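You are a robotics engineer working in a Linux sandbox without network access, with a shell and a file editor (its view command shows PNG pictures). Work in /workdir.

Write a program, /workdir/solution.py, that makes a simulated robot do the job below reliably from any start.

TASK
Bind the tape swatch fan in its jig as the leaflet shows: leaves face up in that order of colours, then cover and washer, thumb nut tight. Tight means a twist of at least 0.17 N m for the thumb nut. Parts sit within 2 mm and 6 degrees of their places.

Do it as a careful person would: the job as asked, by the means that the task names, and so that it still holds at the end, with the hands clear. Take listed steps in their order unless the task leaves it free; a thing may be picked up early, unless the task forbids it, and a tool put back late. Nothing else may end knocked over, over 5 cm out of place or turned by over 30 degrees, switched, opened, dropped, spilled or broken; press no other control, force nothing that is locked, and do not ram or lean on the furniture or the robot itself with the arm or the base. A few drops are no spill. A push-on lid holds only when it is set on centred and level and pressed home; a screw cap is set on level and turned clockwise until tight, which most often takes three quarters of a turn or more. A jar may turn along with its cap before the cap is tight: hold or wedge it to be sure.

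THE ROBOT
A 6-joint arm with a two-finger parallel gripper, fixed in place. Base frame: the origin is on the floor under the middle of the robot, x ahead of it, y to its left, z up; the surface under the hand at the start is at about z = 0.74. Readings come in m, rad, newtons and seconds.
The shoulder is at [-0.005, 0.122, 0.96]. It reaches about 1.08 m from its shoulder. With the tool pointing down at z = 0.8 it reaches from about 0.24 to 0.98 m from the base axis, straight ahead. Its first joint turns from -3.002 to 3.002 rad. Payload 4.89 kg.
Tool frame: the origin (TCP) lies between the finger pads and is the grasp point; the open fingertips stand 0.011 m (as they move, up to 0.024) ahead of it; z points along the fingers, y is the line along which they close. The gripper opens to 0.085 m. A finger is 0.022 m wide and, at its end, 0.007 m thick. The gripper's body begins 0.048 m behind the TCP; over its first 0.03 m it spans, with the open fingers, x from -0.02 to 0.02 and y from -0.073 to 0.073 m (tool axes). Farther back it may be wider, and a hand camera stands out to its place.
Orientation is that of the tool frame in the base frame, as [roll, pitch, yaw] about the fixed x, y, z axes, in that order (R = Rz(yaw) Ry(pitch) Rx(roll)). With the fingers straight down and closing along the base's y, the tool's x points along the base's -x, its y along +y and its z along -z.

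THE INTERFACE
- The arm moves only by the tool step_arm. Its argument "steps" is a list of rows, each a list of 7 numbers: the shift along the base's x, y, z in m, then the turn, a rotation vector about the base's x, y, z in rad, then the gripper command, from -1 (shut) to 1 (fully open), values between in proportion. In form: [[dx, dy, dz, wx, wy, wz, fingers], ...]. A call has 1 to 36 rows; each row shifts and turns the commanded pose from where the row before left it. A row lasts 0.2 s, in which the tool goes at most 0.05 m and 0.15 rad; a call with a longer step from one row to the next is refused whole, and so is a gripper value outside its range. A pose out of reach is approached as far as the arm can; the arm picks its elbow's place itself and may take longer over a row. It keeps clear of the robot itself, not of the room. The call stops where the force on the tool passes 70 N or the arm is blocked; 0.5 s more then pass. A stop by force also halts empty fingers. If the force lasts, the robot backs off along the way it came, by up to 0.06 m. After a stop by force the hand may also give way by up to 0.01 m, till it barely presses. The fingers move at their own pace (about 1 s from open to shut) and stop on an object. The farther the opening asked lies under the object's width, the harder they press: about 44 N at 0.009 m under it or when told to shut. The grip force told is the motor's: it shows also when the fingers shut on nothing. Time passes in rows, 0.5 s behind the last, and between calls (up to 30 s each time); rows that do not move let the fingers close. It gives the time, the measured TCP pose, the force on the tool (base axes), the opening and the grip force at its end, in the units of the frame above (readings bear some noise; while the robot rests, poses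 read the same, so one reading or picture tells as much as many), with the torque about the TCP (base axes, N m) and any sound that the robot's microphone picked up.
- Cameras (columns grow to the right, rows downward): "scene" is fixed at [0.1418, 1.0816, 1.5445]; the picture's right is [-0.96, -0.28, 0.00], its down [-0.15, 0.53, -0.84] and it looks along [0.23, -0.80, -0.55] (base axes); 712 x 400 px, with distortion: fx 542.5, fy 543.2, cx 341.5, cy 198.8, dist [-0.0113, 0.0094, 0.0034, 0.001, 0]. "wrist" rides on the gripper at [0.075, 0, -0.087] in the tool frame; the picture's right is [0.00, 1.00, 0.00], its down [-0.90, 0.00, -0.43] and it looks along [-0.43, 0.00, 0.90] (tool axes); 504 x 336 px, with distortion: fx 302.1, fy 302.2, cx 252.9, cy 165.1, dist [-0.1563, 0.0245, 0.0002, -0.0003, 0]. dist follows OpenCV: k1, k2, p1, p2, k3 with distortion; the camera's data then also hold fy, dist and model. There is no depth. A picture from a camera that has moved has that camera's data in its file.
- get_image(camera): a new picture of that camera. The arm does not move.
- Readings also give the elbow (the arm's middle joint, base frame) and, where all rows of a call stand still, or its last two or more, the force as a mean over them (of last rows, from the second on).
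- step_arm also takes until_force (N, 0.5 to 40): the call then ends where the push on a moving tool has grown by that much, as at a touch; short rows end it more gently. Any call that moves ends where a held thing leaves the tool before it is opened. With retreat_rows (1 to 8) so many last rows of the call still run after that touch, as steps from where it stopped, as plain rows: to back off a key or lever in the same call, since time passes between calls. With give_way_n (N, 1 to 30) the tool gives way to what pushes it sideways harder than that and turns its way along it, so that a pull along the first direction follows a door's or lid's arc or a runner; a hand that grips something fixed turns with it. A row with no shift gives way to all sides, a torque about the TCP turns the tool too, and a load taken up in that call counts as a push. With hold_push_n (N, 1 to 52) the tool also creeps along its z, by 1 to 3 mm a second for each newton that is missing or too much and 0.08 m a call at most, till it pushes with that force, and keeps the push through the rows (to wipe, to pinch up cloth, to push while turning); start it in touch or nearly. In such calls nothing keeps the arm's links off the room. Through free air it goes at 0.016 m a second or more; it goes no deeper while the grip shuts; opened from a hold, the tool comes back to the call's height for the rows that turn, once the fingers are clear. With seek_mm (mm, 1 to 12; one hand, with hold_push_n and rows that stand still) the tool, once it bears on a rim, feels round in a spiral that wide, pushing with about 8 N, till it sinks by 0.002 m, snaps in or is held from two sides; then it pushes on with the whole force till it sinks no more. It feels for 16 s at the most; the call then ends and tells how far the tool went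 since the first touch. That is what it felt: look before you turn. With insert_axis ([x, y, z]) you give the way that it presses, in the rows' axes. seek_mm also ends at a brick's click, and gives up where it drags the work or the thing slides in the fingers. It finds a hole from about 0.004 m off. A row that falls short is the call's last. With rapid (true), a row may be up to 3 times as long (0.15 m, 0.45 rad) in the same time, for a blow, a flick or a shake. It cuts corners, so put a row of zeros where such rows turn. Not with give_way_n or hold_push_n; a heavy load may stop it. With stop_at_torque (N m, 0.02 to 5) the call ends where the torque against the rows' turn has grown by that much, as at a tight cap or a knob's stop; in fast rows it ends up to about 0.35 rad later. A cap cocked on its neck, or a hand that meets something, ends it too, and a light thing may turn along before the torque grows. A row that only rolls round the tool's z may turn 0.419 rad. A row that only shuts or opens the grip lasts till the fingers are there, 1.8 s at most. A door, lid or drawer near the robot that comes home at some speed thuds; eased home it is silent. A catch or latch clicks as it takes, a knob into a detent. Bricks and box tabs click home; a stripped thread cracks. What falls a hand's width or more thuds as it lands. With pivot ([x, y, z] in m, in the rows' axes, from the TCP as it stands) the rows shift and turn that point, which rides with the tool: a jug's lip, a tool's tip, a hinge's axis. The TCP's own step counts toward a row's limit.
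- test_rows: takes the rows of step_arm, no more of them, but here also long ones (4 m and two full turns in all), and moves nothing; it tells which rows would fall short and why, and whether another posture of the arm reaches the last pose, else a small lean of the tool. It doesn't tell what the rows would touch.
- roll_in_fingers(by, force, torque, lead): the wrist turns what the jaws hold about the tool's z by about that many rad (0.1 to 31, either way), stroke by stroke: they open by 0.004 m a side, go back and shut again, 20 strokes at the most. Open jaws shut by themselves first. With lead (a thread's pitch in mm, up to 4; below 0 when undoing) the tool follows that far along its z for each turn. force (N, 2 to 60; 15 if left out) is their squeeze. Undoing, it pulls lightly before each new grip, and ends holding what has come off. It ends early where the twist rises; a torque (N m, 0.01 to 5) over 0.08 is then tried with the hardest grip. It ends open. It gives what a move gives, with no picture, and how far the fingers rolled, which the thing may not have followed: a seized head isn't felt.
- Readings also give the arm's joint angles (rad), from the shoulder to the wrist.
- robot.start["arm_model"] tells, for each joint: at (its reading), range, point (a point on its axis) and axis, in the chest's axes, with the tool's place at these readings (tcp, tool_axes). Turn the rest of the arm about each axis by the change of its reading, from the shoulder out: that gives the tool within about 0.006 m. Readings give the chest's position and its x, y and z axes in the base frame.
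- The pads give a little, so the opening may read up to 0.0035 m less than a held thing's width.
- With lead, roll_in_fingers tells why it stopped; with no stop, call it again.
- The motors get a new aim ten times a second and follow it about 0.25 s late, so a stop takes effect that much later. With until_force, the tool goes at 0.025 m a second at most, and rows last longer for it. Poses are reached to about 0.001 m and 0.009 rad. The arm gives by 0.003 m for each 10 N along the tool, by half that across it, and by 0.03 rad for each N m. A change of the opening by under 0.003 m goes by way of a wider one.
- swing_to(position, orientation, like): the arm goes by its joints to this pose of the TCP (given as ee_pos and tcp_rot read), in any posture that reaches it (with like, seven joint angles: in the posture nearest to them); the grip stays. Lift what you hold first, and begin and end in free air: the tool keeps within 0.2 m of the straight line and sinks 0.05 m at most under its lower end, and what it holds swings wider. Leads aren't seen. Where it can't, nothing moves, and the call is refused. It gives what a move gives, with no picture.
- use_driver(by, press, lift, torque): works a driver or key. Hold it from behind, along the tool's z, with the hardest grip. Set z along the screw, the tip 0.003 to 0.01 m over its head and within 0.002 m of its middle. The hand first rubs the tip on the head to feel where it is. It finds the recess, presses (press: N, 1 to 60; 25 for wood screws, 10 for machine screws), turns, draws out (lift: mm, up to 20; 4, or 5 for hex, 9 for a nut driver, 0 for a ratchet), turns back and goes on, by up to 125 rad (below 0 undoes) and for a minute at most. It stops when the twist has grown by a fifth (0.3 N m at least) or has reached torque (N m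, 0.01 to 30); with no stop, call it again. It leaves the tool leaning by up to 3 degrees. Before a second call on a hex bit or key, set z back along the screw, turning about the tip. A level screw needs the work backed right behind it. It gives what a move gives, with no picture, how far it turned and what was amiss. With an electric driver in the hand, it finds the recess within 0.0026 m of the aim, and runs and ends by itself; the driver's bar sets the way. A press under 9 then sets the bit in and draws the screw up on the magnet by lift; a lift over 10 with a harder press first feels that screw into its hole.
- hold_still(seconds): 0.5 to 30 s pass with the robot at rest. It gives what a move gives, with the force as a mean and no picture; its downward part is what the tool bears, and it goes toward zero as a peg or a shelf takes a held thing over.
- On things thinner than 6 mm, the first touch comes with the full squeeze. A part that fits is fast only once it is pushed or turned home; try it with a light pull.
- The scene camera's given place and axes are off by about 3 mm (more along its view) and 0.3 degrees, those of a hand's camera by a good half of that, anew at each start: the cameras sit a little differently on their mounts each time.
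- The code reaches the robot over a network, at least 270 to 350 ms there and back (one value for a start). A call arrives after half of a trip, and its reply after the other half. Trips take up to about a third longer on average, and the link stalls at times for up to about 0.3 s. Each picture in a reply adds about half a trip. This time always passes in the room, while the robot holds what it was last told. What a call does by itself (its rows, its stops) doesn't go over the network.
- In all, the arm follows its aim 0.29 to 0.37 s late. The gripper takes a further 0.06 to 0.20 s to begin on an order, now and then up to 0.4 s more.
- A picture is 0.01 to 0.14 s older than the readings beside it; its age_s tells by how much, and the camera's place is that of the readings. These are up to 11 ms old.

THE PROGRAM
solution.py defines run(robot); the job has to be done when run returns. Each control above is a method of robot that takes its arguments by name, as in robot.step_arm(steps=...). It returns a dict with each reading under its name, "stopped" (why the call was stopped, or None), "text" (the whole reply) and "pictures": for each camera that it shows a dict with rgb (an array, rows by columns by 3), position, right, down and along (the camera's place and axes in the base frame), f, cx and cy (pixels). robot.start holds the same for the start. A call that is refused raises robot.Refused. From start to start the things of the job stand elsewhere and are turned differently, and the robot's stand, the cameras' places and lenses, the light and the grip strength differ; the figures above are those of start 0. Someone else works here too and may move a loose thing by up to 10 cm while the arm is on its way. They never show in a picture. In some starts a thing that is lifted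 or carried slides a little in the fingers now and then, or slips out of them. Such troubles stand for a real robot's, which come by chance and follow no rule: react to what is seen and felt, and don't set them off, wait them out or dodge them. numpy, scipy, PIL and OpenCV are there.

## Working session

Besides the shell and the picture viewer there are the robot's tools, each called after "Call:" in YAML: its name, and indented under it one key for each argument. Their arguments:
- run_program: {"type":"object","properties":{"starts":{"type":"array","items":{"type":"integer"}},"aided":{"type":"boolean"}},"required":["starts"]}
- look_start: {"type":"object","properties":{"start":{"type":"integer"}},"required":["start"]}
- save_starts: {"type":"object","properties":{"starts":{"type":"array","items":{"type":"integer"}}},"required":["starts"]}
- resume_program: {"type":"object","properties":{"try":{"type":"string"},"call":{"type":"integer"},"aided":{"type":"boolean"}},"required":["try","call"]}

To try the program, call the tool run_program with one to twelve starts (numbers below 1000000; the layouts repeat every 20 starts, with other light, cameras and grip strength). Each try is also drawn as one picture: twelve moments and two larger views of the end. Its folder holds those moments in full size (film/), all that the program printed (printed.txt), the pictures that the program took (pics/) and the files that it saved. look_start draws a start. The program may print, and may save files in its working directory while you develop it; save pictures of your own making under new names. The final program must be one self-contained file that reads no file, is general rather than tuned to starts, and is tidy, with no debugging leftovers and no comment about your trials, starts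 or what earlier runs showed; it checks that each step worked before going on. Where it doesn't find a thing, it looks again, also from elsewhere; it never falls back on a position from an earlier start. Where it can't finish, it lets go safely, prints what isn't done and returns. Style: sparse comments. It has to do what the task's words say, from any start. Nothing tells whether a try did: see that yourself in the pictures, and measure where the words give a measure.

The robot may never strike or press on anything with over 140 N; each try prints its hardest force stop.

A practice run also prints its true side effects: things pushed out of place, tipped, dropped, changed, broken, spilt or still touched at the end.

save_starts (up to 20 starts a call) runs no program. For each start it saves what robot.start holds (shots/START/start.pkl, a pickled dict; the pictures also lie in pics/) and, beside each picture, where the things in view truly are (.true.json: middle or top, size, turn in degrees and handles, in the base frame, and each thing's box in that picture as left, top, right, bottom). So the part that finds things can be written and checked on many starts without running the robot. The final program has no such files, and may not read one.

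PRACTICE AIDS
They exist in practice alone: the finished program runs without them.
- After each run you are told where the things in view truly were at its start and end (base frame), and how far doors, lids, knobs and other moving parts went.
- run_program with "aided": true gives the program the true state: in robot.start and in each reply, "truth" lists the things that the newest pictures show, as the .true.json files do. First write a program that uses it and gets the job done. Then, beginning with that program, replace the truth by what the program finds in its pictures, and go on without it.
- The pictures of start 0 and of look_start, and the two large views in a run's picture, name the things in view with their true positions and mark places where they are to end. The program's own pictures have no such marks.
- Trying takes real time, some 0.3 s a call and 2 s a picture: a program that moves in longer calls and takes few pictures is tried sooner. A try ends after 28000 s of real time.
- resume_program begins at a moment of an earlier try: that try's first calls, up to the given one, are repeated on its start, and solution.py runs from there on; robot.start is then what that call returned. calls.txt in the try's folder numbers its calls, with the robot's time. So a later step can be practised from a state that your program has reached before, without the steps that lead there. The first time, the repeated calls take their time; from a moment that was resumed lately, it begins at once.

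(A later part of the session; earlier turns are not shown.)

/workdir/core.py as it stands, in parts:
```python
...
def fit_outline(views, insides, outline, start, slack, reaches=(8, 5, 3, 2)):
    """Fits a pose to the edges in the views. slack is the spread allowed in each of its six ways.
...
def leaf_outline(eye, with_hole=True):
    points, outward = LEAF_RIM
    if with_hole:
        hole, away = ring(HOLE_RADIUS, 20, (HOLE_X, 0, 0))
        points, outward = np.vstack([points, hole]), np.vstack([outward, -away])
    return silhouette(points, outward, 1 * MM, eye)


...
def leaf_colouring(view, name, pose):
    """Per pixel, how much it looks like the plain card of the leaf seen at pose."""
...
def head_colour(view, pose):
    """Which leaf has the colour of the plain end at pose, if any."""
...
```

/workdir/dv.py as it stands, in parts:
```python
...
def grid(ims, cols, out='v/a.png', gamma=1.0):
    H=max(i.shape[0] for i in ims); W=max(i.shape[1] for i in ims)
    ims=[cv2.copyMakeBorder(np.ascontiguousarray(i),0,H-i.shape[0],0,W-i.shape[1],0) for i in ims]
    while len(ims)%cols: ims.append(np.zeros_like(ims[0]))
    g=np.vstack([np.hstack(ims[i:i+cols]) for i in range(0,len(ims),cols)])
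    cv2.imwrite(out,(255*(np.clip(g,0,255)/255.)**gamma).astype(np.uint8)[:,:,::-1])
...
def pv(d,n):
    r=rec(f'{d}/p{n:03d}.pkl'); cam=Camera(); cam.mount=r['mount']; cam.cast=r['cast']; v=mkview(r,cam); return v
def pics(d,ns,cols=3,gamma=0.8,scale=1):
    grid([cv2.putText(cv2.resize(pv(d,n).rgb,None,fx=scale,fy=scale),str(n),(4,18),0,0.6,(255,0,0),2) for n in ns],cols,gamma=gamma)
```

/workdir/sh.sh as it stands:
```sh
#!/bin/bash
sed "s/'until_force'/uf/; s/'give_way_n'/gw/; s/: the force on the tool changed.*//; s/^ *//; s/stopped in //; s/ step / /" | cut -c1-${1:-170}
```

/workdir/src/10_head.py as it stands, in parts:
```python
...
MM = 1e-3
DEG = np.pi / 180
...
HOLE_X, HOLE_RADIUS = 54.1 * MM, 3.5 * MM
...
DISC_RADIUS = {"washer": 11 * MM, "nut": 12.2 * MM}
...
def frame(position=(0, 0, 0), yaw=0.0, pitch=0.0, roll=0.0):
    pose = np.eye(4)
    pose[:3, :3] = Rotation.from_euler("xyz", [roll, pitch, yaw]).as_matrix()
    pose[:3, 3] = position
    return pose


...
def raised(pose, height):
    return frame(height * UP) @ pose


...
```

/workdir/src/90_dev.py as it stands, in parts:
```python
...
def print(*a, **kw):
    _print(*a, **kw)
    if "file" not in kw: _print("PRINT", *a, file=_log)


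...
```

Call:
run_program:
  starts: [30,31,25,33]
  aided: true

```text
start 30: the program ran to its end; ended at 597 s after 328 calls; force stops 0; side effects: none; picture: runs/017_start30/film.png
truly, at the start (base frame, m): swatch leaf middle [0.604, -0.285, 0.753], turned -86.0 degrees; swatch leaf middle [0.465, 0.221, 0.753], turned -95.0 degrees; swatch leaf middle [0.677, -0.274, 0.753], turned -82.0 degrees; swatch leaf middle [0.538, 0.218, 0.753], turned -97.0 degrees; swatch leaf middle [0.387, -0.309, 0.753], turned -84.0 degrees; swatch leaf middle [0.611, 0.215, 0.753], turned -93.0 degrees; swatch leaf middle [0.459, -0.298, 0.753], turned -86.0 degrees; swatch leaf middle [0.393, 0.233, 0.753], turned -95.0 degrees; swatch leaf middle [0.532, -0.296, 0.753], turned -82.0 degrees; front cover middle [0.684, 0.202, 0.754], turned -95.0 degrees; nylon washer middle [0.422, -0.055, 0.763], turned 114.0 degrees; thumb nut middle [0.436, 0.081, 0.746], turned -3.0 degrees; drying rest middle [0.538, 0.213, 0.746], turned -95.0 degrees; back board middle [0.558, -0.045, 0.772], turned -90.0 degrees; peg block middle [0.435, -0.085, 0.753], turned -66.0 degrees; leaflet middle [0.834, -0.038, 0.873], turned -90.0 degrees
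truly, at the end (base frame, m): swatch leaf middle [0.558, -0.044, 0.756], turned -90.0 degrees; swatch leaf middle [0.558, -0.044, 0.759], turned -90.0 degrees; swatch leaf middle [0.558, -0.045, 0.762], turned -90.0 degrees; swatch leaf middle [0.558, -0.045, 0.765], turned -90.0 degrees; swatch leaf middle [0.558, -0.044, 0.768], turned -90.0 degrees; swatch leaf middle [0.558, -0.045, 0.771], turned -90.0 degrees; swatch leaf middle [0.558, -0.044, 0.774], turned -90.0 degrees; swatch leaf middle [0.558, -0.044, 0.777], turned -90.0 degrees; swatch leaf middle [0.558, -0.044, 0.78], turned -90.0 degrees; front cover middle [0.559, -0.045, 0.783], turned -90.0 degrees; nylon washer middle [0.558, 0.01, 0.786], turned 110.0 degrees; thumb nut middle [0.436, 0.081, 0.746], turned -3.0 degrees; back board middle [0.558, -0.045, 0.772], turned -90.0 degrees; peg block middle [0.434, -0.085, 0.753], turned -66.0 degrees; drying rest middle [0.538, 0.213, 0.746], turned -95.0 degrees; leaflet middle [0.834, -0.038, 0.873], turned -90.0 degrees
Trying again: the fingers missed the washer.
Trying again: the fingers missed the washer.
Trying again: the fingers missed the washer.
Trying again: the fingers missed the washer.
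Trying again: the fingers missed the washer.
Trying again: the fingers missed the washer.
Trying again: the fingers missed the washer.
Not finished: the washer could not be put in its place. Not in place: washer, nut.
clock 597.2 real 860 calls 328 pictures 55

start 31: the program ran to its end; ended at 769 s after 384 calls; force stops 0; side effects: none; picture: runs/017_start31/film.png
truly, at the start (base frame, m): swatch leaf middle [0.587, -0.378, 0.753], turned -116.0 degrees; swatch leaf middle [0.432, 0.119, 0.753], turned -91.0 degrees; swatch leaf middle [0.655, -0.405, 0.753], turned -112.0 degrees; swatch leaf middle [0.505, 0.121, 0.753], turned -93.0 degrees; swatch leaf middle [0.387, -0.289, 0.753], turned -114.0 degrees; swatch leaf middle [0.578, 0.123, 0.753], turned -89.0 degrees; swatch leaf middle [0.455, -0.316, 0.753], turned -116.0 degrees; swatch leaf middle [0.359, 0.125, 0.753], turned -91.0 degrees; swatch leaf middle [0.519, -0.351, 0.753], turned -112.0 degrees; front cover middle [0.651, 0.117, 0.754], turned -91.0 degrees; nylon washer middle [0.394, -0.065, 0.763], turned 100.0 degrees; thumb nut middle [0.473, -0.005, 0.746], turned 17.0 degrees; drying rest middle [0.505, 0.116, 0.746], turned -91.0 degrees; back board middle [0.558, -0.095, 0.772], turned -90.0 degrees; peg block middle [0.4, -0.096, 0.753], turned -80.0 degrees
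truly, at the end (base frame, m): swatch leaf middle [0.558, -0.095, 0.756], turned -90.0 degrees; swatch leaf middle [0.558, -0.095, 0.759], turned -90.0 degrees; swatch leaf middle [0.558, -0.095, 0.762], turned -90.0 degrees; swatch leaf middle [0.558, -0.095, 0.765], turned -90.0 degrees; swatch leaf middle [0.558, -0.094, 0.768], turned -90.0 degrees; swatch leaf middle [0.558, -0.094, 0.771], turned -90.0 degrees; swatch leaf middle [0.558, -0.095, 0.774], turned -90.0 degrees; swatch leaf middle [0.559, -0.095, 0.777], turned -90.0 degrees; swatch leaf middle [0.558, -0.095, 0.78], turned -90.0 degrees; front cover middle [0.558, -0.094, 0.783], turned -90.0 degrees; nylon washer middle [0.558, -0.095, 0.786], turned 101.0 degrees; thumb nut middle [0.473, -0.005, 0.746], turned 17.0 degrees; back board middle [0.558, -0.095, 0.772], turned -90.0 degrees; peg block middle [0.4, -0.096, 0.753], turned -80.0 degrees; drying rest middle [0.505, 0.116, 0.746], turned -91.0 degrees; leaflet middle [0.824, -0.167, 0.873], turned -89.0 degrees
Trying again: the washer sits badly in the fingers.
Trying again: the fingers found no room around the washer.
Trying again: the fingers found no room around the washer.
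Trying again: the fingers found no room around the washer.
Trying again: the fingers found no room around the washer.
Trying again: the fingers found no room around the washer.
Trying again: the fingers found no room around the washer.
Trying again: the fingers found no room around the washer.
Not finished: the washer could not be put in its place. Not in place: washer, nut.
clock 769.3 real 1248 calls 384 pictures 56

start 25: the program ran to its end; ended at 526 s after 290 calls; force stops 0; side effects: none; picture: runs/017_start25/film.png
truly, at the start (base frame, m): swatch leaf middle [0.637, -0.298, 0.753], turned -86.0 degrees; swatch leaf middle [0.614, 0.153, 0.753], turned -82.0 degrees; swatch leaf middle [0.71, -0.288, 0.753], turned -82.0 degrees; swatch leaf middle [0.685, 0.167, 0.753], turned -84.0 degrees; swatch leaf middle [0.419, -0.32, 0.753], turned -84.0 degrees; swatch leaf middle [0.757, 0.181, 0.753], turned -80.0 degrees; swatch leaf middle [0.492, -0.31, 0.753], turned -86.0 degrees; swatch leaf middle [0.541, 0.149, 0.753], turned -82.0 degrees; swatch leaf middle [0.565, -0.309, 0.753], turned -82.0 degrees; front cover middle [0.83, 0.185, 0.754], turned -82.0 degrees; nylon washer middle [0.494, 0.005, 0.763], turned 91.0 degrees; thumb nut middle [0.618, 0.01, 0.752], turned -111.0 degrees; drying rest middle [0.565, -0.311, 0.746], turned -84.0 degrees; back board middle [0.608, -0.095, 0.772], turned -90.0 degrees; peg block middle [0.495, -0.027, 0.753], turned -89.0 degrees
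truly, at the end (base frame, m): swatch leaf middle [0.609, -0.095, 0.756], turned -90.0 degrees; swatch leaf middle [0.609, -0.095, 0.759], turned -90.0 degrees; swatch leaf middle [0.609, -0.095, 0.762], turned -90.0 degrees; swatch leaf middle [0.609, -0.096, 0.765], turned -90.0 degrees; swatch leaf middle [0.609, -0.096, 0.768], turned -90.0 degrees; swatch leaf middle [0.608, -0.096, 0.771], turned -90.0 degrees; swatch leaf middle [0.608, -0.095, 0.774], turned -90.0 degrees; swatch leaf middle [0.608, -0.095, 0.777], turned -90.0 degrees; swatch leaf middle [0.609, -0.095, 0.78], turned -90.0 degrees; front cover middle [0.83, 0.185, 0.754], turned -82.0 degrees; nylon washer middle [0.494, 0.005, 0.763], turned 91.0 degrees; thumb nut middle [0.618, 0.01, 0.752], turned -111.0 degrees; back board middle [0.608, -0.095, 0.772], turned -90.0 degrees; peg block middle [0.495, -0.027, 0.753], turned -89.0 degrees; drying rest middle [0.565, -0.311, 0.746], turned -84.0 degrees; leaflet middle [0.886, -0.172, 0.873], turned -90.0 degrees
Trying again: the fingers missed the brown.
Trying again: the fingers missed the brown.
Trying again: the fingers missed the brown.
Trying again: the fingers missed the brown.
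Trying again: the fingers missed the brown.
Trying again: the fingers missed the brown.
Trying again: the fingers missed the brown.
Not finished: the brown could not be put in its place. Not in place: brown, cover, washer, nut.
clock 525.6 real 805 calls 290 pictures 46

start 33: the program ran to its end; ended at 541 s after 305 calls; force stops 0; side effects: none; picture: runs/017_start33/film.png
truly, at the start (base frame, m): swatch leaf middle [0.699, -0.43, 0.753], turned -92.0 degrees; swatch leaf middle [0.554, -0.008, 0.753], turned -72.0 degrees; swatch leaf middle [0.772, -0.427, 0.753], turned -88.0 degrees; swatch leaf middle [0.622, 0.018, 0.753], turned -74.0 degrees; swatch leaf middle [0.48, -0.43, 0.753], turned -90.0 degrees; swatch leaf middle [0.691, 0.044, 0.753], turned -70.0 degrees; swatch leaf middle [0.553, -0.427, 0.753], turned -92.0 degrees; swatch leaf middle [0.483, -0.025, 0.753], turned -72.0 degrees; swatch leaf middle [0.626, -0.433, 0.753], turned -88.0 degrees; front cover middle [0.762, 0.061, 0.754], turned -72.0 degrees; nylon washer middle [0.525, -0.185, 0.763], turned 69.0 degrees; thumb nut middle [0.437, -0.411, 0.746], turned -88.0 degrees; drying rest middle [0.624, 0.013, 0.746], turned -72.0 degrees
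truly, at the end (base frame, m): swatch leaf middle [0.658, -0.194, 0.756], turned -90.0 degrees; swatch leaf middle [0.659, -0.194, 0.759], turned -90.0 degrees; swatch leaf middle [0.659, -0.195, 0.762], turned -90.0 degrees; swatch leaf middle [0.659, -0.195, 0.765], turned -90.0 degrees; swatch leaf middle [0.659, -0.195, 0.768], turned -90.0 degrees; swatch leaf middle [0.659, -0.195, 0.771], turned -90.0 degrees; swatch leaf middle [0.658, -0.195, 0.774], turned -90.0 degrees; swatch leaf middle [0.658, -0.194, 0.777], turned -90.0 degrees; swatch leaf middle [0.659, -0.194, 0.78], turned -90.0 degrees; front cover middle [0.762, 0.061, 0.754], turned -72.0 degrees; nylon washer middle [0.525, -0.185, 0.763], turned 69.0 degrees; thumb nut middle [0.437, -0.411, 0.746], turned -88.0 degrees; back board middle [0.658, -0.195, 0.772], turned -90.0 degrees; peg block middle [0.514, -0.215, 0.753], turned -111.0 degrees; drying rest middle [0.624, 0.013, 0.746], turned -72.0 degrees; leaflet middle [0.923, -0.205, 0.873], turned -91.0 degrees
Trying again: the fingers missed the brown.
Trying again: the fingers missed the brown.
Trying again: the fingers missed the brown.
Trying again: the fingers missed the brown.
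Trying again: the fingers missed the brown.
Trying again: the fingers missed the brown.
Trying again: the fingers missed the brown.
Not finished: the brown could not be put in its place. Not in place: brown, cover, washer, nut.
clock 541.0 real 800 calls 305 pictures 48
```

```bash
cd /workdir && for s in 25 33; do echo == $s; grep -A200 "mount brown" runs/017_start$s/log.txt | grep -A16 "let_go" | head -18 | ./sh.sh 150; done; echo == 30;  grep -A200 "mount washer" runs/017_start30/log.txt | grep -v picture | head -48 | ./sh.sh 140
```

```text
== 25
> let_go
#229 t415.6 n1  (606.4,-95.2,802.1 y89.5 p0.1 r-0.0) F[-0.4, -0.1, 0.2] T[-0.06, 0.0, 0.0] gap56.5  
#230 t416.9 n2  (606.2,-94.0,830.9 y89.5 p0.1 r-0.1) F[-0.2, -0.9, 0.4] T[0.01, 0.0, -0.02] gap56.5  
> locate brown
> inspect brown (607.1,-94.3,782.0 y89.6 p0.0 r0.0)
#231 t418.4 n2  (607.8,-93.1,847.1 y89.5 p0.1 r-0.0) F[-1.1, 0.6, -0.6] T[0.0, -0.01, 0.0] gap85.2  
#232 picture 40
< fit_part view40 brown = [(606.2,-92.7,789.1 y90.6 p-4.7 r-0.6), 0.6036] 
< fit_part view40 brown = [(601.3,-120.0,758.1 y-88.4 p2.7 r2.5), 0.4380] 
< fit_part view40 brown = [(601.3,-120.0,758.1 y-88.4 p2.7 r2.5), 0.4380] 
< sightings brown [view40] = [[0.1958, (601.3,-120.0,758.1 y-88.4 p2.7 r2.5)]] 
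< fit_part view40 brown = [(602.2,-118.5,762.8 y-88.6 p5.1 r1.9), 0.4194] 
< inspect = (606.2,-92.7,789.1 y90.6 p-4.7 r-0.6) 
< locate = (606.2,-92.7,789.1 y90.6 p-4.7 r-0.6) 
< is_seated brown (606.2,-92.7,789.1 y90.6 p-4.7 r-0.6) = False 
> pick brown (606.2,-92.7,789.1 y90.6 p-4.7 r-0.6)
> reach_around brown (606.2,-92.7,789.1 y90.6 p-4.7 r-0.6) (606.2,-92.7,803.1 y90.6 p0.0 r0.0) 0.0590 False
== 33
> let_go
#243 t430.3 n1  (658.4,-195.0,801.7 y90.5 p0.1 r0.2) F[0.1, -0.6, -0.3] T[0.01, -0.02, 0.04] gap55.8  
#244 t431.6 n2  (657.5,-194.4,830.0 y90.5 p0.1 r0.2) F[-0.3, -0.1, -0.8] T[-0.01, 0.0, -0.01] gap55.8  
> locate brown
> inspect brown (658.9,-195.1,782.0 y89.9 p0.0 r0.0)
#245 t433.1 n2  (661.1,-194.9,848.1 y89.8 p-0.3 r-0.1) F[-1.1, 0.2, 0.6] T[-0.03, 0.02, -0.01] gap84.9  
#246 picture 42
< fit_part view42 brown = [(658.6,-193.4,790.5 y90.7 p-6.3 r-1.1), 0.6103] 
< fit_part view42 brown = [(646.4,-220.9,746.6 y90.0 p2.4 r-17.4), 0.1101] 
< fit_part view42 brown = [(646.4,-220.9,746.8 y90.0 p2.3 r-17.6), 0.1034] 
< sightings brown [view42] = [] 
< inspect = (658.6,-193.4,790.5 y90.7 p-6.3 r-1.1) 
< locate = (658.6,-193.4,790.5 y90.7 p-6.3 r-1.1) 
< is_seated brown (658.6,-193.4,790.5 y90.7 p-6.3 r-1.1) = False 
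> pick brown (658.6,-193.4,790.5 y90.7 p-6.3 r-1.1)
> reach_around brown (658.6,-193.4,790.5 y90.7 p-6.3 r-1.1) (658.4,-195.0,804.4 y90.7 p-6.3 r-1.1) 0.0590 False
#247 t435.9 n2  (657.9,-196.5,844.5 y90.6 p-6.3 r-1.1) F[0.4, 0.7, 0.0] T[0.0, -0.02, 0.0] gap59.3  
== 30
> mount washer
> locate washer
> inspect washer (418.7,-54.1,753.9 y0.0 p4.6 r1.0)
#248 t458.8 n5  (420.3,-94.4,840.4 y89.9 p0.3 r0.1) F[0.0, 0.4, -0.1] T[-0.01, 0.01, -0.02] gap85.2  
< fit_part view47 washer = [(422.0,-54.9,764.2 y0.2 p-0.5 r-3.9), 0.9993] 
< inspect = (422.0,-54.9,764.2 y0.2 p-0.5 r-3.9) 
< locate = (422.0,-54.9,764.2 y0.2 p-0.5 r-3.9) 
< is_seated washer (422.0,-54.9,764.2 y0.2 p-0.5 r-3.9) = False 
> pick washer (422.0,-54.9,764.2 y0.2 p-0.5 r-3.9)
> reach_around washer (422.0,-54.9,764.2 y0.2 p-0.5 r-3.9) (422.0,-55.0,782.1 y90.0 p0.0 r0.0) 0.0360 False
#250 t461.0 n2  (422.9,-55.4,830.6 y89.9 p-0.2 r-0.1) F[-0.2, -0.4, 0.1] T[0.0, 0.01, -0.01] gap35.9  
#251 t463.4 n7 {uf: 5} (419.8,-53.8,797.4 y90.5 p0.2 r0.2) F[0.3, 0.1, -0.5] T[0.01, -0.02, 0.03] gap35.9  
#252 t464.5 n1  (421.6,-54.7,797.3 y90.5 p0.1 r0.2) F[-0.2, 0.0, -0.3] T[0.01, 0.04, -0.02] gap35.9  
#253 t467.7 n11 {uf: 4} (420.9,-54.1,781.2 y90.5 p0.1 r0.2) F[0.6, 0.2, -0.4] T[0.03, 0.0, 0.0] gap35.9  
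< reach_around = True 
#254 t469.2 n1  (420.9,-54.1,781.3 y90.5 p0.1 r0.2) F[-0.4, -0.6, 0.9] T[0.02, -0.04, 0.01] gap20.5  
#255 t470.7 n3  (420.8,-54.1,791.0 y90.5 p0.2 r0.1) F[1.0, 0.0, -0.3] T[0.02, -0.03, 0.0] gap20.5  
#256 t472.3 n3  (420.4,-53.8,838.7 y90.5 p0.1 r0.2) F[0.4, -0.5, -0.6] T[0.01, -0.02, 0.01] gap20.5  
> thread washer
#257 t474.8 n8  (556.3,9.2,829.0 y89.4 p0.0 r-0.2) F[0.2, -0.7, -0.1] T[-0.01, 0.02, 0.02] gap20.5  
> measure_held 0.0015
< measure_held = None (-1.4,1.1,-17.2 y0.0 p7.2 r0.3)
#259 t476.9 n2  (559.5,10.0,819.4 y88.9 p0.1 r-0.2) F[-0.4, 0.5, -0.6] T[0.0, 0.02, -0.02] gap20.5  
#260 t478.0 n1  (559.5,10.0,819.6 y88.9 p0.1 r-0.2) F[-0.2, -0.2, 0.4] T[-0.03, -0.02, 0.0] gap20.5  
#261 t479.3 n1  (558.7,10.4,820.6 y88.9 p0.1 r-0.2) F[-0.7, 0.5, -0.2] T[0.03, -0.03, -0.02] gap20.5  
#262 t481.7 n7 {uf: 5, gw: 1.5} (558.8,10.4,810.0 y88.9 p0.1 r-0.2) F[-0.2, -0.4, -0.2] T[-0.01, 0.0, 0.02] gap20.5  
> let_go
#263 t483.3 n1  (559.0,10.3,810.1 y88.9 p-0.1 r0.3) F[-0.3, 0.4, 1.0] T[0.01, 0.01, 0.0] gap33.1  
#264 t484.4 n1  (558.9,11.5,831.3 y88.9 p-0.1 r0.1) F[0.5, 0.9, -0.2] T[0.01, -0.02, -0.01] gap33.1  
> locate washer
> inspect washer (557.7,9.0,788.0 y89.3 p0.0 r0.0)
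#265 t486.4 n3  (558.2,-30.9,852.4 y90.1 p-0.2 r-0.0) F[0.8, 0.4, -0.3] T[0.04, 0.01, 0.0] gap85.4  
< fit_part view49 washer = [(558.0,10.0,791.9 y89.2 p-4.7 r3.4), 0.6409] 
< fit_part view49 washer = [(572.4,11.5,760.3 y0.8 p-10.5 r-8.5), 0.1533] 
< sightings washer [view49] = [] 
< inspect = (558.0,10.0,791.9 y89.2 p-4.7 r3.4) 
< locate = (558.0,10.0,791.9 y89.2 p-4.7 r3.4) 
< is_seated washer (558.0,10.0,791.9 y89.2 p-4.7 r3.4) = False 
> pick washer (558.0,10.0,791.9 y89.2 p-4.7 r3.4)
> reach_around washer (558.0,10.0,791.9 y89.2 p-4.7 r3.4) (558.0,10.1,810.4 y90.0 p0.0 r0.0) 0.0360 False
#267 t489.0 n2  (556.0,10.6,849.9 y90.1 p0.1 r-0.1) F[1.2, -0.9, 0.6] T[0.01, 0.01, 0.0] gap36.0  
#268 t491.1 n6 {uf: 5} (558.9,8.3,824.2 y90.0 p0.0 r-0.1) F[-0.2, -0.2, 0.8] T[0.04, -0.01, 0.01] gap36.0  
#269 t492.3 n1  (558.3,9.7,824.1 y90.0 p0.0 r-0.1) F[-0.7, -0.3, 0.3] T[0.0, -0.01, 0.01] gap36.0  
#270 t495.2 n10 {uf: 4} (558.8,9.8,811.4 y90.0 p0.0 r-0.1) F[0.1, 0.6, 0.1] T[0.04, 0.02, 0.0] gap36.0  
< reach_around = True 
#271 t497.0 n1  (558.7,9.8,811.3 y90.0 p0.0 r-0.1) F[-1.1, -0.2, 3.4] T[-0.01, 0.02, -0.03] gap5.7  
#272 t498.7 n1  (558.7,9.8,811.3 y90.0 p0.0 r-0.1) F[0.4, 0.7, -0.2] T[-0.02, -0.03, -0.02] gap36.1  
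PRINT Trying again: the fingers missed the washer.
```

```bash
cd /workdir && grep -A200 "mount washer" runs/017_start31/log.txt | head -56 | ./sh.sh 150
```

```text
> mount washer
> locate washer
> inspect washer (475.2,-1.4,762.6 y0.1 p-1.2 r-9.2)
#244 t453.4 n3  (475.6,-40.9,839.5 y90.0 p-0.1 r-0.0) F[0.0, 0.4, 0.3] T[-0.01, -0.01, 0.01] gap85.4  
#245 picture 47
< fit_part view47 washer = [(473.5,-1.7,764.4 y-0.1 p-17.9 r10.8), 0.0000] 
< fit_part view47 washer = [(391.1,-67.8,757.4 y0.1 p3.5 r1.6), 0.8571] 
< fit_part view47 washer = [(587.7,-48.4,756.1 y0.8 p-19.1 r-4.6), 0.1493] 
< sightings washer [view47] = [[0.4560, (391.1,-67.8,757.4 y0.1 p3.5 r1.6)]] 
< fit_part view47 washer = [(391.8,-66.9,758.9 y0.0 p2.8 r2.0), 0.8571] 
#246 t456.1 n4  (390.6,-106.9,839.5 y90.1 p0.1 r-0.2) F[0.5, -0.5, -0.5] T[-0.02, -0.03, 0.02] gap85.4  
#247 picture 48
< fit_part view48 washer = [(394.4,-64.6,764.3 y0.1 p-0.9 r-3.3), 1.0000] 
< inspect = (394.4,-64.6,764.3 y0.1 p-0.9 r-3.3) 
< locate = (394.4,-64.6,764.3 y0.1 p-0.9 r-3.3) 
< is_seated washer (394.4,-64.6,764.3 y0.1 p-0.9 r-3.3) = False 
> pick washer (394.4,-64.6,764.3 y0.1 p-0.9 r-3.3)
> reach_around washer (394.4,-64.6,764.3 y0.1 p-0.9 r-3.3) (394.4,-64.7,782.2 y90.0 p0.0 r0.0) 0.0360 False
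#248 t458.6 n2  (395.1,-64.9,830.0 y90.0 p0.2 r0.0) F[-0.2, 1.2, 0.7] T[0.0, -0.01, 0.01] gap35.7  
#249 t460.9 n7 {uf: 5} (393.5,-64.4,797.3 y90.0 p0.1 r0.0) F[-0.1, -0.4, -0.7] T[0.0, -0.02, 0.03] gap35.7  
#250 t462.1 n1  (394.8,-65.0,796.4 y90.0 p0.2 r0.0) F[0.3, 0.2, 0.1] T[0.01, -0.02, 0.03] gap35.7  
#251 t465.1 n10 {uf: 4} (394.4,-64.8,782.9 y90.0 p0.1 r0.0) F[-0.8, -0.3, 0.0] T[0.02, 0.0, 0.0] gap35.7  
< reach_around = True 
#252 t466.9 n1  (394.5,-64.8,783.0 y90.0 p0.2 r0.0) F[1.5, -1.2, 0.3] T[-0.01, 0.0, -0.01] gap21.6  
#253 t468.4 n3  (395.3,-65.0,792.8 y90.0 p0.1 r0.0) F[0.4, 0.4, 0.0] T[-0.02, 0.01, -0.01] gap21.6  
#254 t470.0 n3  (394.3,-64.6,839.7 y90.0 p0.1 r0.1) F[0.9, -0.1, 0.1] T[-0.01, 0.03, 0.01] gap21.6  
> thread washer
#255 t472.7 n8  (557.1,-40.6,829.5 y90.0 p-0.2 r-0.1) F[-0.4, 0.9, 0.1] T[-0.01, -0.01, 0.0] gap21.6  
> measure_held 0.0015
#256 picture 49
PRINT Trying again: the washer sits badly in the fingers.
> set_down
#257 t475.1 n4  (557.6,-94.9,840.9 y90.0 p0.1 r0.1) F[-0.2, -0.3, -0.1] T[0.03, 0.02, 0.06] gap21.6  
#258 t479.8 n19 {uf: 4} (557.6,-95.3,808.9 y90.0 p0.1 r0.0) F[-0.5, -0.2, 0.1] T[-0.02, 0.02, 0.01] gap21.6 STOP row 19
> let_go
#259 t481.4 n1  (557.6,-95.3,808.9 y90.1 p0.1 r0.0) F[1.0, 0.0, -0.4] T[0.0, 0.01, 0.0] gap33.7  
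#260 t482.8 n2  (557.6,-95.3,830.1 y90.1 p0.1 r0.0) F[-0.1, 0.3, 0.2] T[-0.03, -0.03, -0.02] gap33.7  
> locate washer
> inspect washer (557.5,-94.7,788.0 y89.7 p0.0 r0.0)
#261 t485.3 n3  (557.2,-134.7,852.3 y90.1 p0.0 r-0.1) F[-0.4, -0.1, -0.7] T[0.01, 0.0, 0.0] gap85.2  
#262 picture 50
< fit_part view50 washer = [(557.7,-96.2,782.8 y90.8 p11.8 r10.5), 0.8240] 
< inspect = (557.7,-96.2,782.8 y90.8 p11.8 r10.5) 
< locate = (557.7,-96.2,782.8 y90.8 p11.8 r10.5) 
< is_seated washer (557.7,-96.2,782.8 y90.8 p11.8 r10.5) = False 
> pick washer (557.7,-96.2,782.8 y90.8 p11.8 r10.5)
> reach_around washer (557.7,-96.2,782.8 y90.8 p11.8 r10.5) (557.6,-96.4,804.8 y45.0 p0.0 r0.0) 0.0360 True
#263 t488.9 n8  (558.4,-96.0,845.2 y45.0 p-0.2 r-0.0) F[-0.3, 0.1, 0.1] T[0.0, 0.0, 0.01] gap36.8  
#264 t491.3 n6 {uf: 5} (557.6,-96.6,818.2 y45.0 p-0.2 r-0.0) F[0.9, 0.4, 0.5] T[0.03, 0.01, -0.02] gap36.8  
#265 t494.1 n12 {uf: 4} (557.6,-96.7,807.7 y45.0 p-0.1 r-0.0) F[-0.3, -0.1, 0.7] T[0.0, 0.0, 0.01] gap36.8 STOP row 10
#266 t495.3 n1  (557.6,-96.7,809.5 y45.0 p-0.2 r-0.0) F[0.2, 1.0, -0.7] T[-0.02, -0.01, 0.01] gap36.8  
< reach_around = False 
> reach_around washer (557.7,-96.2,782.8 y90.8 p11.8 r10.5) (557.6,-96.4,804.8 y-135.0 p0.0 r0.0) 0.0360 True
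#267 t496.7 n2  (557.6,-96.5,830.2 y45.0 p-0.2 r-0.0) F[0.2, 0.3, -1.0] T[-0.01, 0.02, -0.01] gap36.8  
#268 t502.9 n26  (557.6,-96.4,844.7 y-135.1 p0.3 r0.1) F[0.3, -0.7, 0.3] T[0.01, 0.02, 0.02] gap36.8  
#269 t505.1 n6 {uf: 5} (558.1,-96.5,819.3 y-135.1 p0.3 r0.1) F[0.2, -0.7, -0.2] T[0.02, 0.02, 0.04] gap36.8  
```

```bash
cd /workdir && cat > t9.py <<'E'
from dv import *
ims=[pv('runs/017_start25',40).rgb,pv('runs/017_start33',42).rgb,pv('runs/017_start30',49).rgb,pv('runs/017_start31',49).rgb,pv('runs/017_start31',50).rgb,pv('runs/017_start30',48).rgb]
grid(ims,3,gamma=0.8)
E
python3 t9.py
```

```text
(no output)
```

View /workdir/v/a.png

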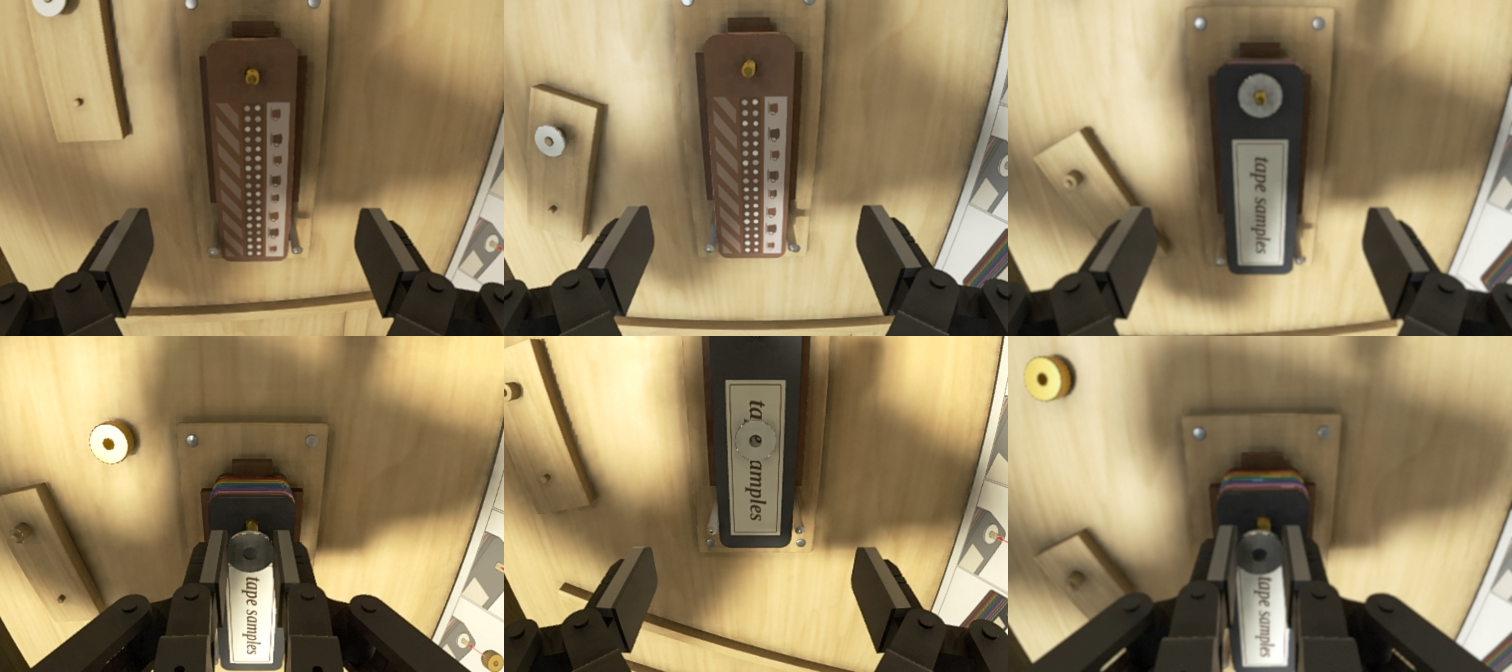

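```bash
cd /workdir && cat > t10.py <<'E'
from dv import *
import re
def seated_views(d):
    L=open(d+'/log.txt').read().split('\n'); out=[]
    for i,l in enumerate(L):
        if l.startswith('> let_go'):
            for j in range(i,min(i+12,len(L))):
                m=re.match(r'> inspect (\w+) \((.*),(.*),(.*) y(.*) p',L[j])
                if m: nm=m[1]; seat=frame(np.array([float(m[k]) for k in (2,3,4)])*MM,float(m[5])*DEG)
                m=re.search(r'picture (\d+)',L[j])
                if m: out.append((nm,seat,int(m[1]))); break
    return out
if __name__=='__main__':
  for d in ['runs/012_start20']+sorted(glob.glob('runs/017_*')):
    row=[]
    for nm,seat,n in seated_views(d):
        if nm in DISC_RADIUS: continue
        v=pv(d,n); seat=raised(seat,-0.5*MM)
        def sup(s):
            p,su=fit_outline([v],[leaf_colouring(v,nm,s)],lambda e:leaf_outline(e,False),s,[0.7*MM,0.7*MM,0.4*MM,0.3*DEG,0.2*DEG,0.7*DEG],(3,2))
            return su
        hinge=seat@frame((HOLE_X,0,0))
        a=np.arctan2(0.793-seat[2,3],0.104)
        hung=hinge@frame(yaw=2*DEG,pitch=a)@frame((-HOLE_X,0,0))
        row.append(f"{nm[:3]} {sup(seat):.2f}/{sup(hung):.2f}/{sup(raised(seat,3*MM)):.2f}/{sup(raised(seat,8*MM)):.2f}{'' if head_colour(v,seat)==nm else '!'}")
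    print(d[-2:],' '.join(row))
E
python3 t10.py
```

```text
20 red 1.00/0.48/0.80/0.50 ora 0.96/0.48/0.85/0.43 yel 0.89/0.51/0.78/0.47 gre 0.95/0.46/0.68/0.45 tea 0.99/0.47/0.76/0.49 blu 1.00/0.51/0.76/0.44 pur 1.00/0.49/0.77/0.45 pin 0.94/0.52/0.90/0.42 bro 0.97/0.57/0.71/0.47 cov 0.99/0.61/0.65/0.43
25 red 1.00/0.48/0.91/0.54 ora 0.95/0.46/0.74/0.42 yel 0.99/0.48/0.82/0.47 gre 1.00/0.51/0.77/0.45 tea 1.00/0.51/0.76/0.42 blu 1.00/0.51/0.76/0.45 pur 0.97/0.47/0.73/0.40 pin 0.95/0.47/0.83/0.41 bro 0.81/0.40/0.66/0.40
30 red 1.00/0.43/0.87/0.53 ora 0.83/0.44/0.84/0.47 yel 0.89/0.49/0.94/0.52 gre 0.88/0.49/0.76/0.40 tea 0.91/0.47/0.73/0.38 blu 0.84/0.45/0.74/0.43 pur 0.73/0.47/0.67/0.34 pin 0.89/0.48/0.85/0.35 bro 0.78/0.50/0.63/0.36 cov 0.98/0.62/0.60/0.44
31 red 1.00/0.52/0.78/0.44 ora 0.91/0.47/0.80/0.44 yel 0.98/0.50/0.79/0.40 gre 1.00/0.52/0.77/0.42 tea 0.99/0.53/0.74/0.44 blu 1.00/0.53/0.74/0.45 pur 0.96/0.56/0.74/0.41 pin 0.99/0.56/0.77/0.45 bro 0.98/0.56/0.72/0.46 cov 0.99/0.57/0.61/0.44
33 red 1.00/0.48/0.78/0.54 ora 0.96/0.47/0.76/0.41 yel 0.97/0.49/0.92/0.41 gre 1.00/0.50/0.77/0.45 tea 1.00/0.48/0.76/0.41 blu 1.00/0.53/0.77/0.44 pur 0.65/0.45/0.47/0.47 pur 1.00/0.52/0.77/0.45 pin 0.98/0.56/0.73/0.44 bro 0.73/0.35/0.52/0.36
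```

```bash
cd /workdir && grep -A200 "mount purple" runs/017_start33/log.txt | sed '/mount pink/q' | grep -A42 "> thread" | head -50 | ./sh.sh 130;  cat > t9.py <<'E'
from t10 import *
d='runs/017_start33'
ns=[n for nm,s,n in seated_views(d) if nm=='purple']
pics(d,[ns[0]-1]+ns,3)
E
python3 t9.py
```

```text
> thread purple
#176 t325.5 n12  (658.9,-197.3,825.2 y90.0 p-0.1 r-0.2) F[0.4, -0.4, -0.6] T[-0.03, -0.02, 0.01] gap45.0  
> measure_held 0.0015
#177 picture 33
< measure_held = None (0.6,-0.9,-14.7 y0.1 p0.1 r0.6)
#178 t327.4 n2  (657.2,-196.1,819.6 y90.0 p0.0 r-0.2) F[-0.2, -0.7, -0.5] T[0.01, 0.02, 0.0] gap45.0  
#179 t328.4 n1  (658.0,-195.7,819.8 y90.0 p0.0 r-0.1) F[0.5, 0.4, -0.7] T[-0.02, 0.01, 0.01] gap45.0  
#180 t331.1 n9 {uf: 5, gw: 1.5} (658.0,-195.5,807.4 y89.5 p0.2 r0.2) F[0.2, -0.4, 0.5] T[0.01, 0.06, -0.01] gap45.0  
#181 t332.9 n4 {uf: 6, gw: 1.5} (658.2,-195.7,798.1 y89.5 p-0.6 r-0.0) F[-1.2, -0.3, 4.0] T[0.27, -0.02, 0.02] gap45.0  
#182 t333.9 n1 {uf: 6, gw: 1.5} (658.6,-195.5,796.4 y89.6 p-0.6 r-0.0) F[-1.6, -0.3, 5.8] T[0.29, 0.04, 0.08] gap45.0  
> let_go
#183 t335.7 n1  (658.7,-195.5,796.4 y89.6 p-0.5 r-0.0) F[0.5, -0.1, 0.3] T[-0.02, 0.02, 0.01] gap56.0  
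#184 t337.0 n2  (657.8,-196.1,827.1 y89.6 p-0.1 r0.2) F[-0.2, 0.7, 0.2] T[0.02, 0.01, 0.01] gap56.0  
> locate purple
> inspect purple (658.9,-195.1,776.0 y89.9 p0.0 r0.0)
#185 t338.2 n1  (658.3,-195.3,829.4 y89.6 p0.0 r0.2) F[-1.2, 0.4, -0.4] T[0.02, 0.02, 0.02] gap56.0  
#186 t339.5 n2  (658.3,-195.5,840.8 y90.1 p0.0 r-0.0) F[0.1, -0.1, 1.3] T[0.02, 0.03, 0.0] gap84.8  
#187 picture 34
< fit_part view34 purple = [(659.6,-194.6,783.9 y89.9 p-7.1 r-0.0), 0.8819] 
< inspect = (659.6,-194.6,783.9 y89.9 p-7.1 r-0.0) 
< locate = (659.6,-194.6,783.9 y89.9 p-7.1 r-0.0) 
< is_seated purple (659.6,-194.6,783.9 y89.9 p-7.1 r-0.0) = False 
> pick purple (659.6,-194.6,783.9 y89.9 p-7.1 r-0.0)
> reach_around purple (659.6,-194.6,783.9 y89.9 p-7.1 r-0.0) (659.6,-196.3,797.8 y89.9 p-7.1 r-0.0) 0.0590 False
#188 t341.6 n2  (659.8,-195.8,837.9 y89.6 p-7.2 r0.2) F[-0.6, -0.3, 0.2] T[0.01, -0.02, 0.01] gap59.4  
#189 t343.7 n6 {uf: 5} (659.5,-197.1,812.1 y90.1 p-6.9 r-0.2) F[0.7, 0.5, -0.1] T[0.03, -0.03, 0.0] gap59.4  
#190 t344.8 n1  (659.6,-198.6,812.9 y90.1 p-6.8 r-0.2) F[0.3, 0.3, 1.2] T[-0.03, -0.01, 0.03] gap59.4  
#191 t347.9 n11 {uf: 4} (659.8,-197.6,796.6 y90.1 p-6.8 r-0.2) F[0.5, -0.4, 0.1] T[0.02, 0.01, 0.03] gap59.4  
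< reach_around = True 
#192 t349.9 n1  (659.3,-197.5,796.7 y89.9 p-7.0 r-0.0) F[-4.6, -0.5, 1.2] T[-0.02, 0.06, -0.06] gap44.8  
#193 t351.4 n3  (659.3,-196.8,806.0 y89.9 p-6.9 r-0.1) F[-3.8, -0.6, -0.6] T[-0.04, 0.06, -0.09] gap44.8  
#194 t352.8 n2  (659.5,-197.2,840.3 y90.1 p-7.0 r-0.2) F[-0.1, -0.7, -0.5] T[0.02, -0.01, 0.01] gap44.8  
> thread purple
#195 t354.1 n2  (658.7,-196.5,824.9 y90.1 p0.0 r-0.1) F[0.2, 0.0, 0.4] T[0.02, 0.03, -0.02] gap44.8  
> measure_held 0.0015
#196 picture 35
< measure_held = None (0.9,-1.1,-14.1 y-0.2 p0.6 r0.0)
#197 t356.0 n2  (657.9,-195.8,818.4 y90.1 p0.0 r-0.1) F[-0.3, -0.2, 0.7] T[0.01, 0.01, -0.03] gap44.8  
#198 t358.5 n8 {uf: 5, gw: 1.5} (658.0,-195.6,806.9 y90.1 p0.0 r-0.1) F[0.0, -0.4, 0.1] T[0.02, 0.03, 0.01] gap44.8  
#199 t360.2 n4 {uf: 6, gw: 1.5} (658.2,-195.9,796.2 y90.1 p0.0 r-0.1) F[-0.8, 0.7, -0.4] T[0.02, 0.0, 0.02] gap44.8  
> let_go
#200 t361.5 n1  (658.3,-195.9,796.3 y90.1 p0.0 r-0.1) F[0.4, 0.2, 0.2] T[0.01, -0.02, -0.01] gap55.7  
#201 t362.8 n2  (657.5,-196.9,829.2 y90.1 p0.0 r-0.1) F[-0.1, -0.7, 0.3] T[0.01, -0.03, -0.02] gap55.7  
> locate purple
> inspect purple (658.9,-195.1,776.0 y89.9 p0.0 r0.0)
#202 t364.2 n2  (659.3,-194.8,841.0 y89.6 p0.0 r-0.1) F[0.7, 0.4, 0.6] T[0.05, 0.01, -0.01] gap84.8  
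#203 picture 36
< fit_part view36 purple = [(659.2,-195.0,776.7 y89.9 p-1.4 r-0.1), 0.9167] 
< inspect = (659.2,-195.0,776.7 y89.9 p-1.4 r-0.1) 
< locate = (659.2,-195.0,776.7 y89.9 p-1.4 r-0.1) 
```

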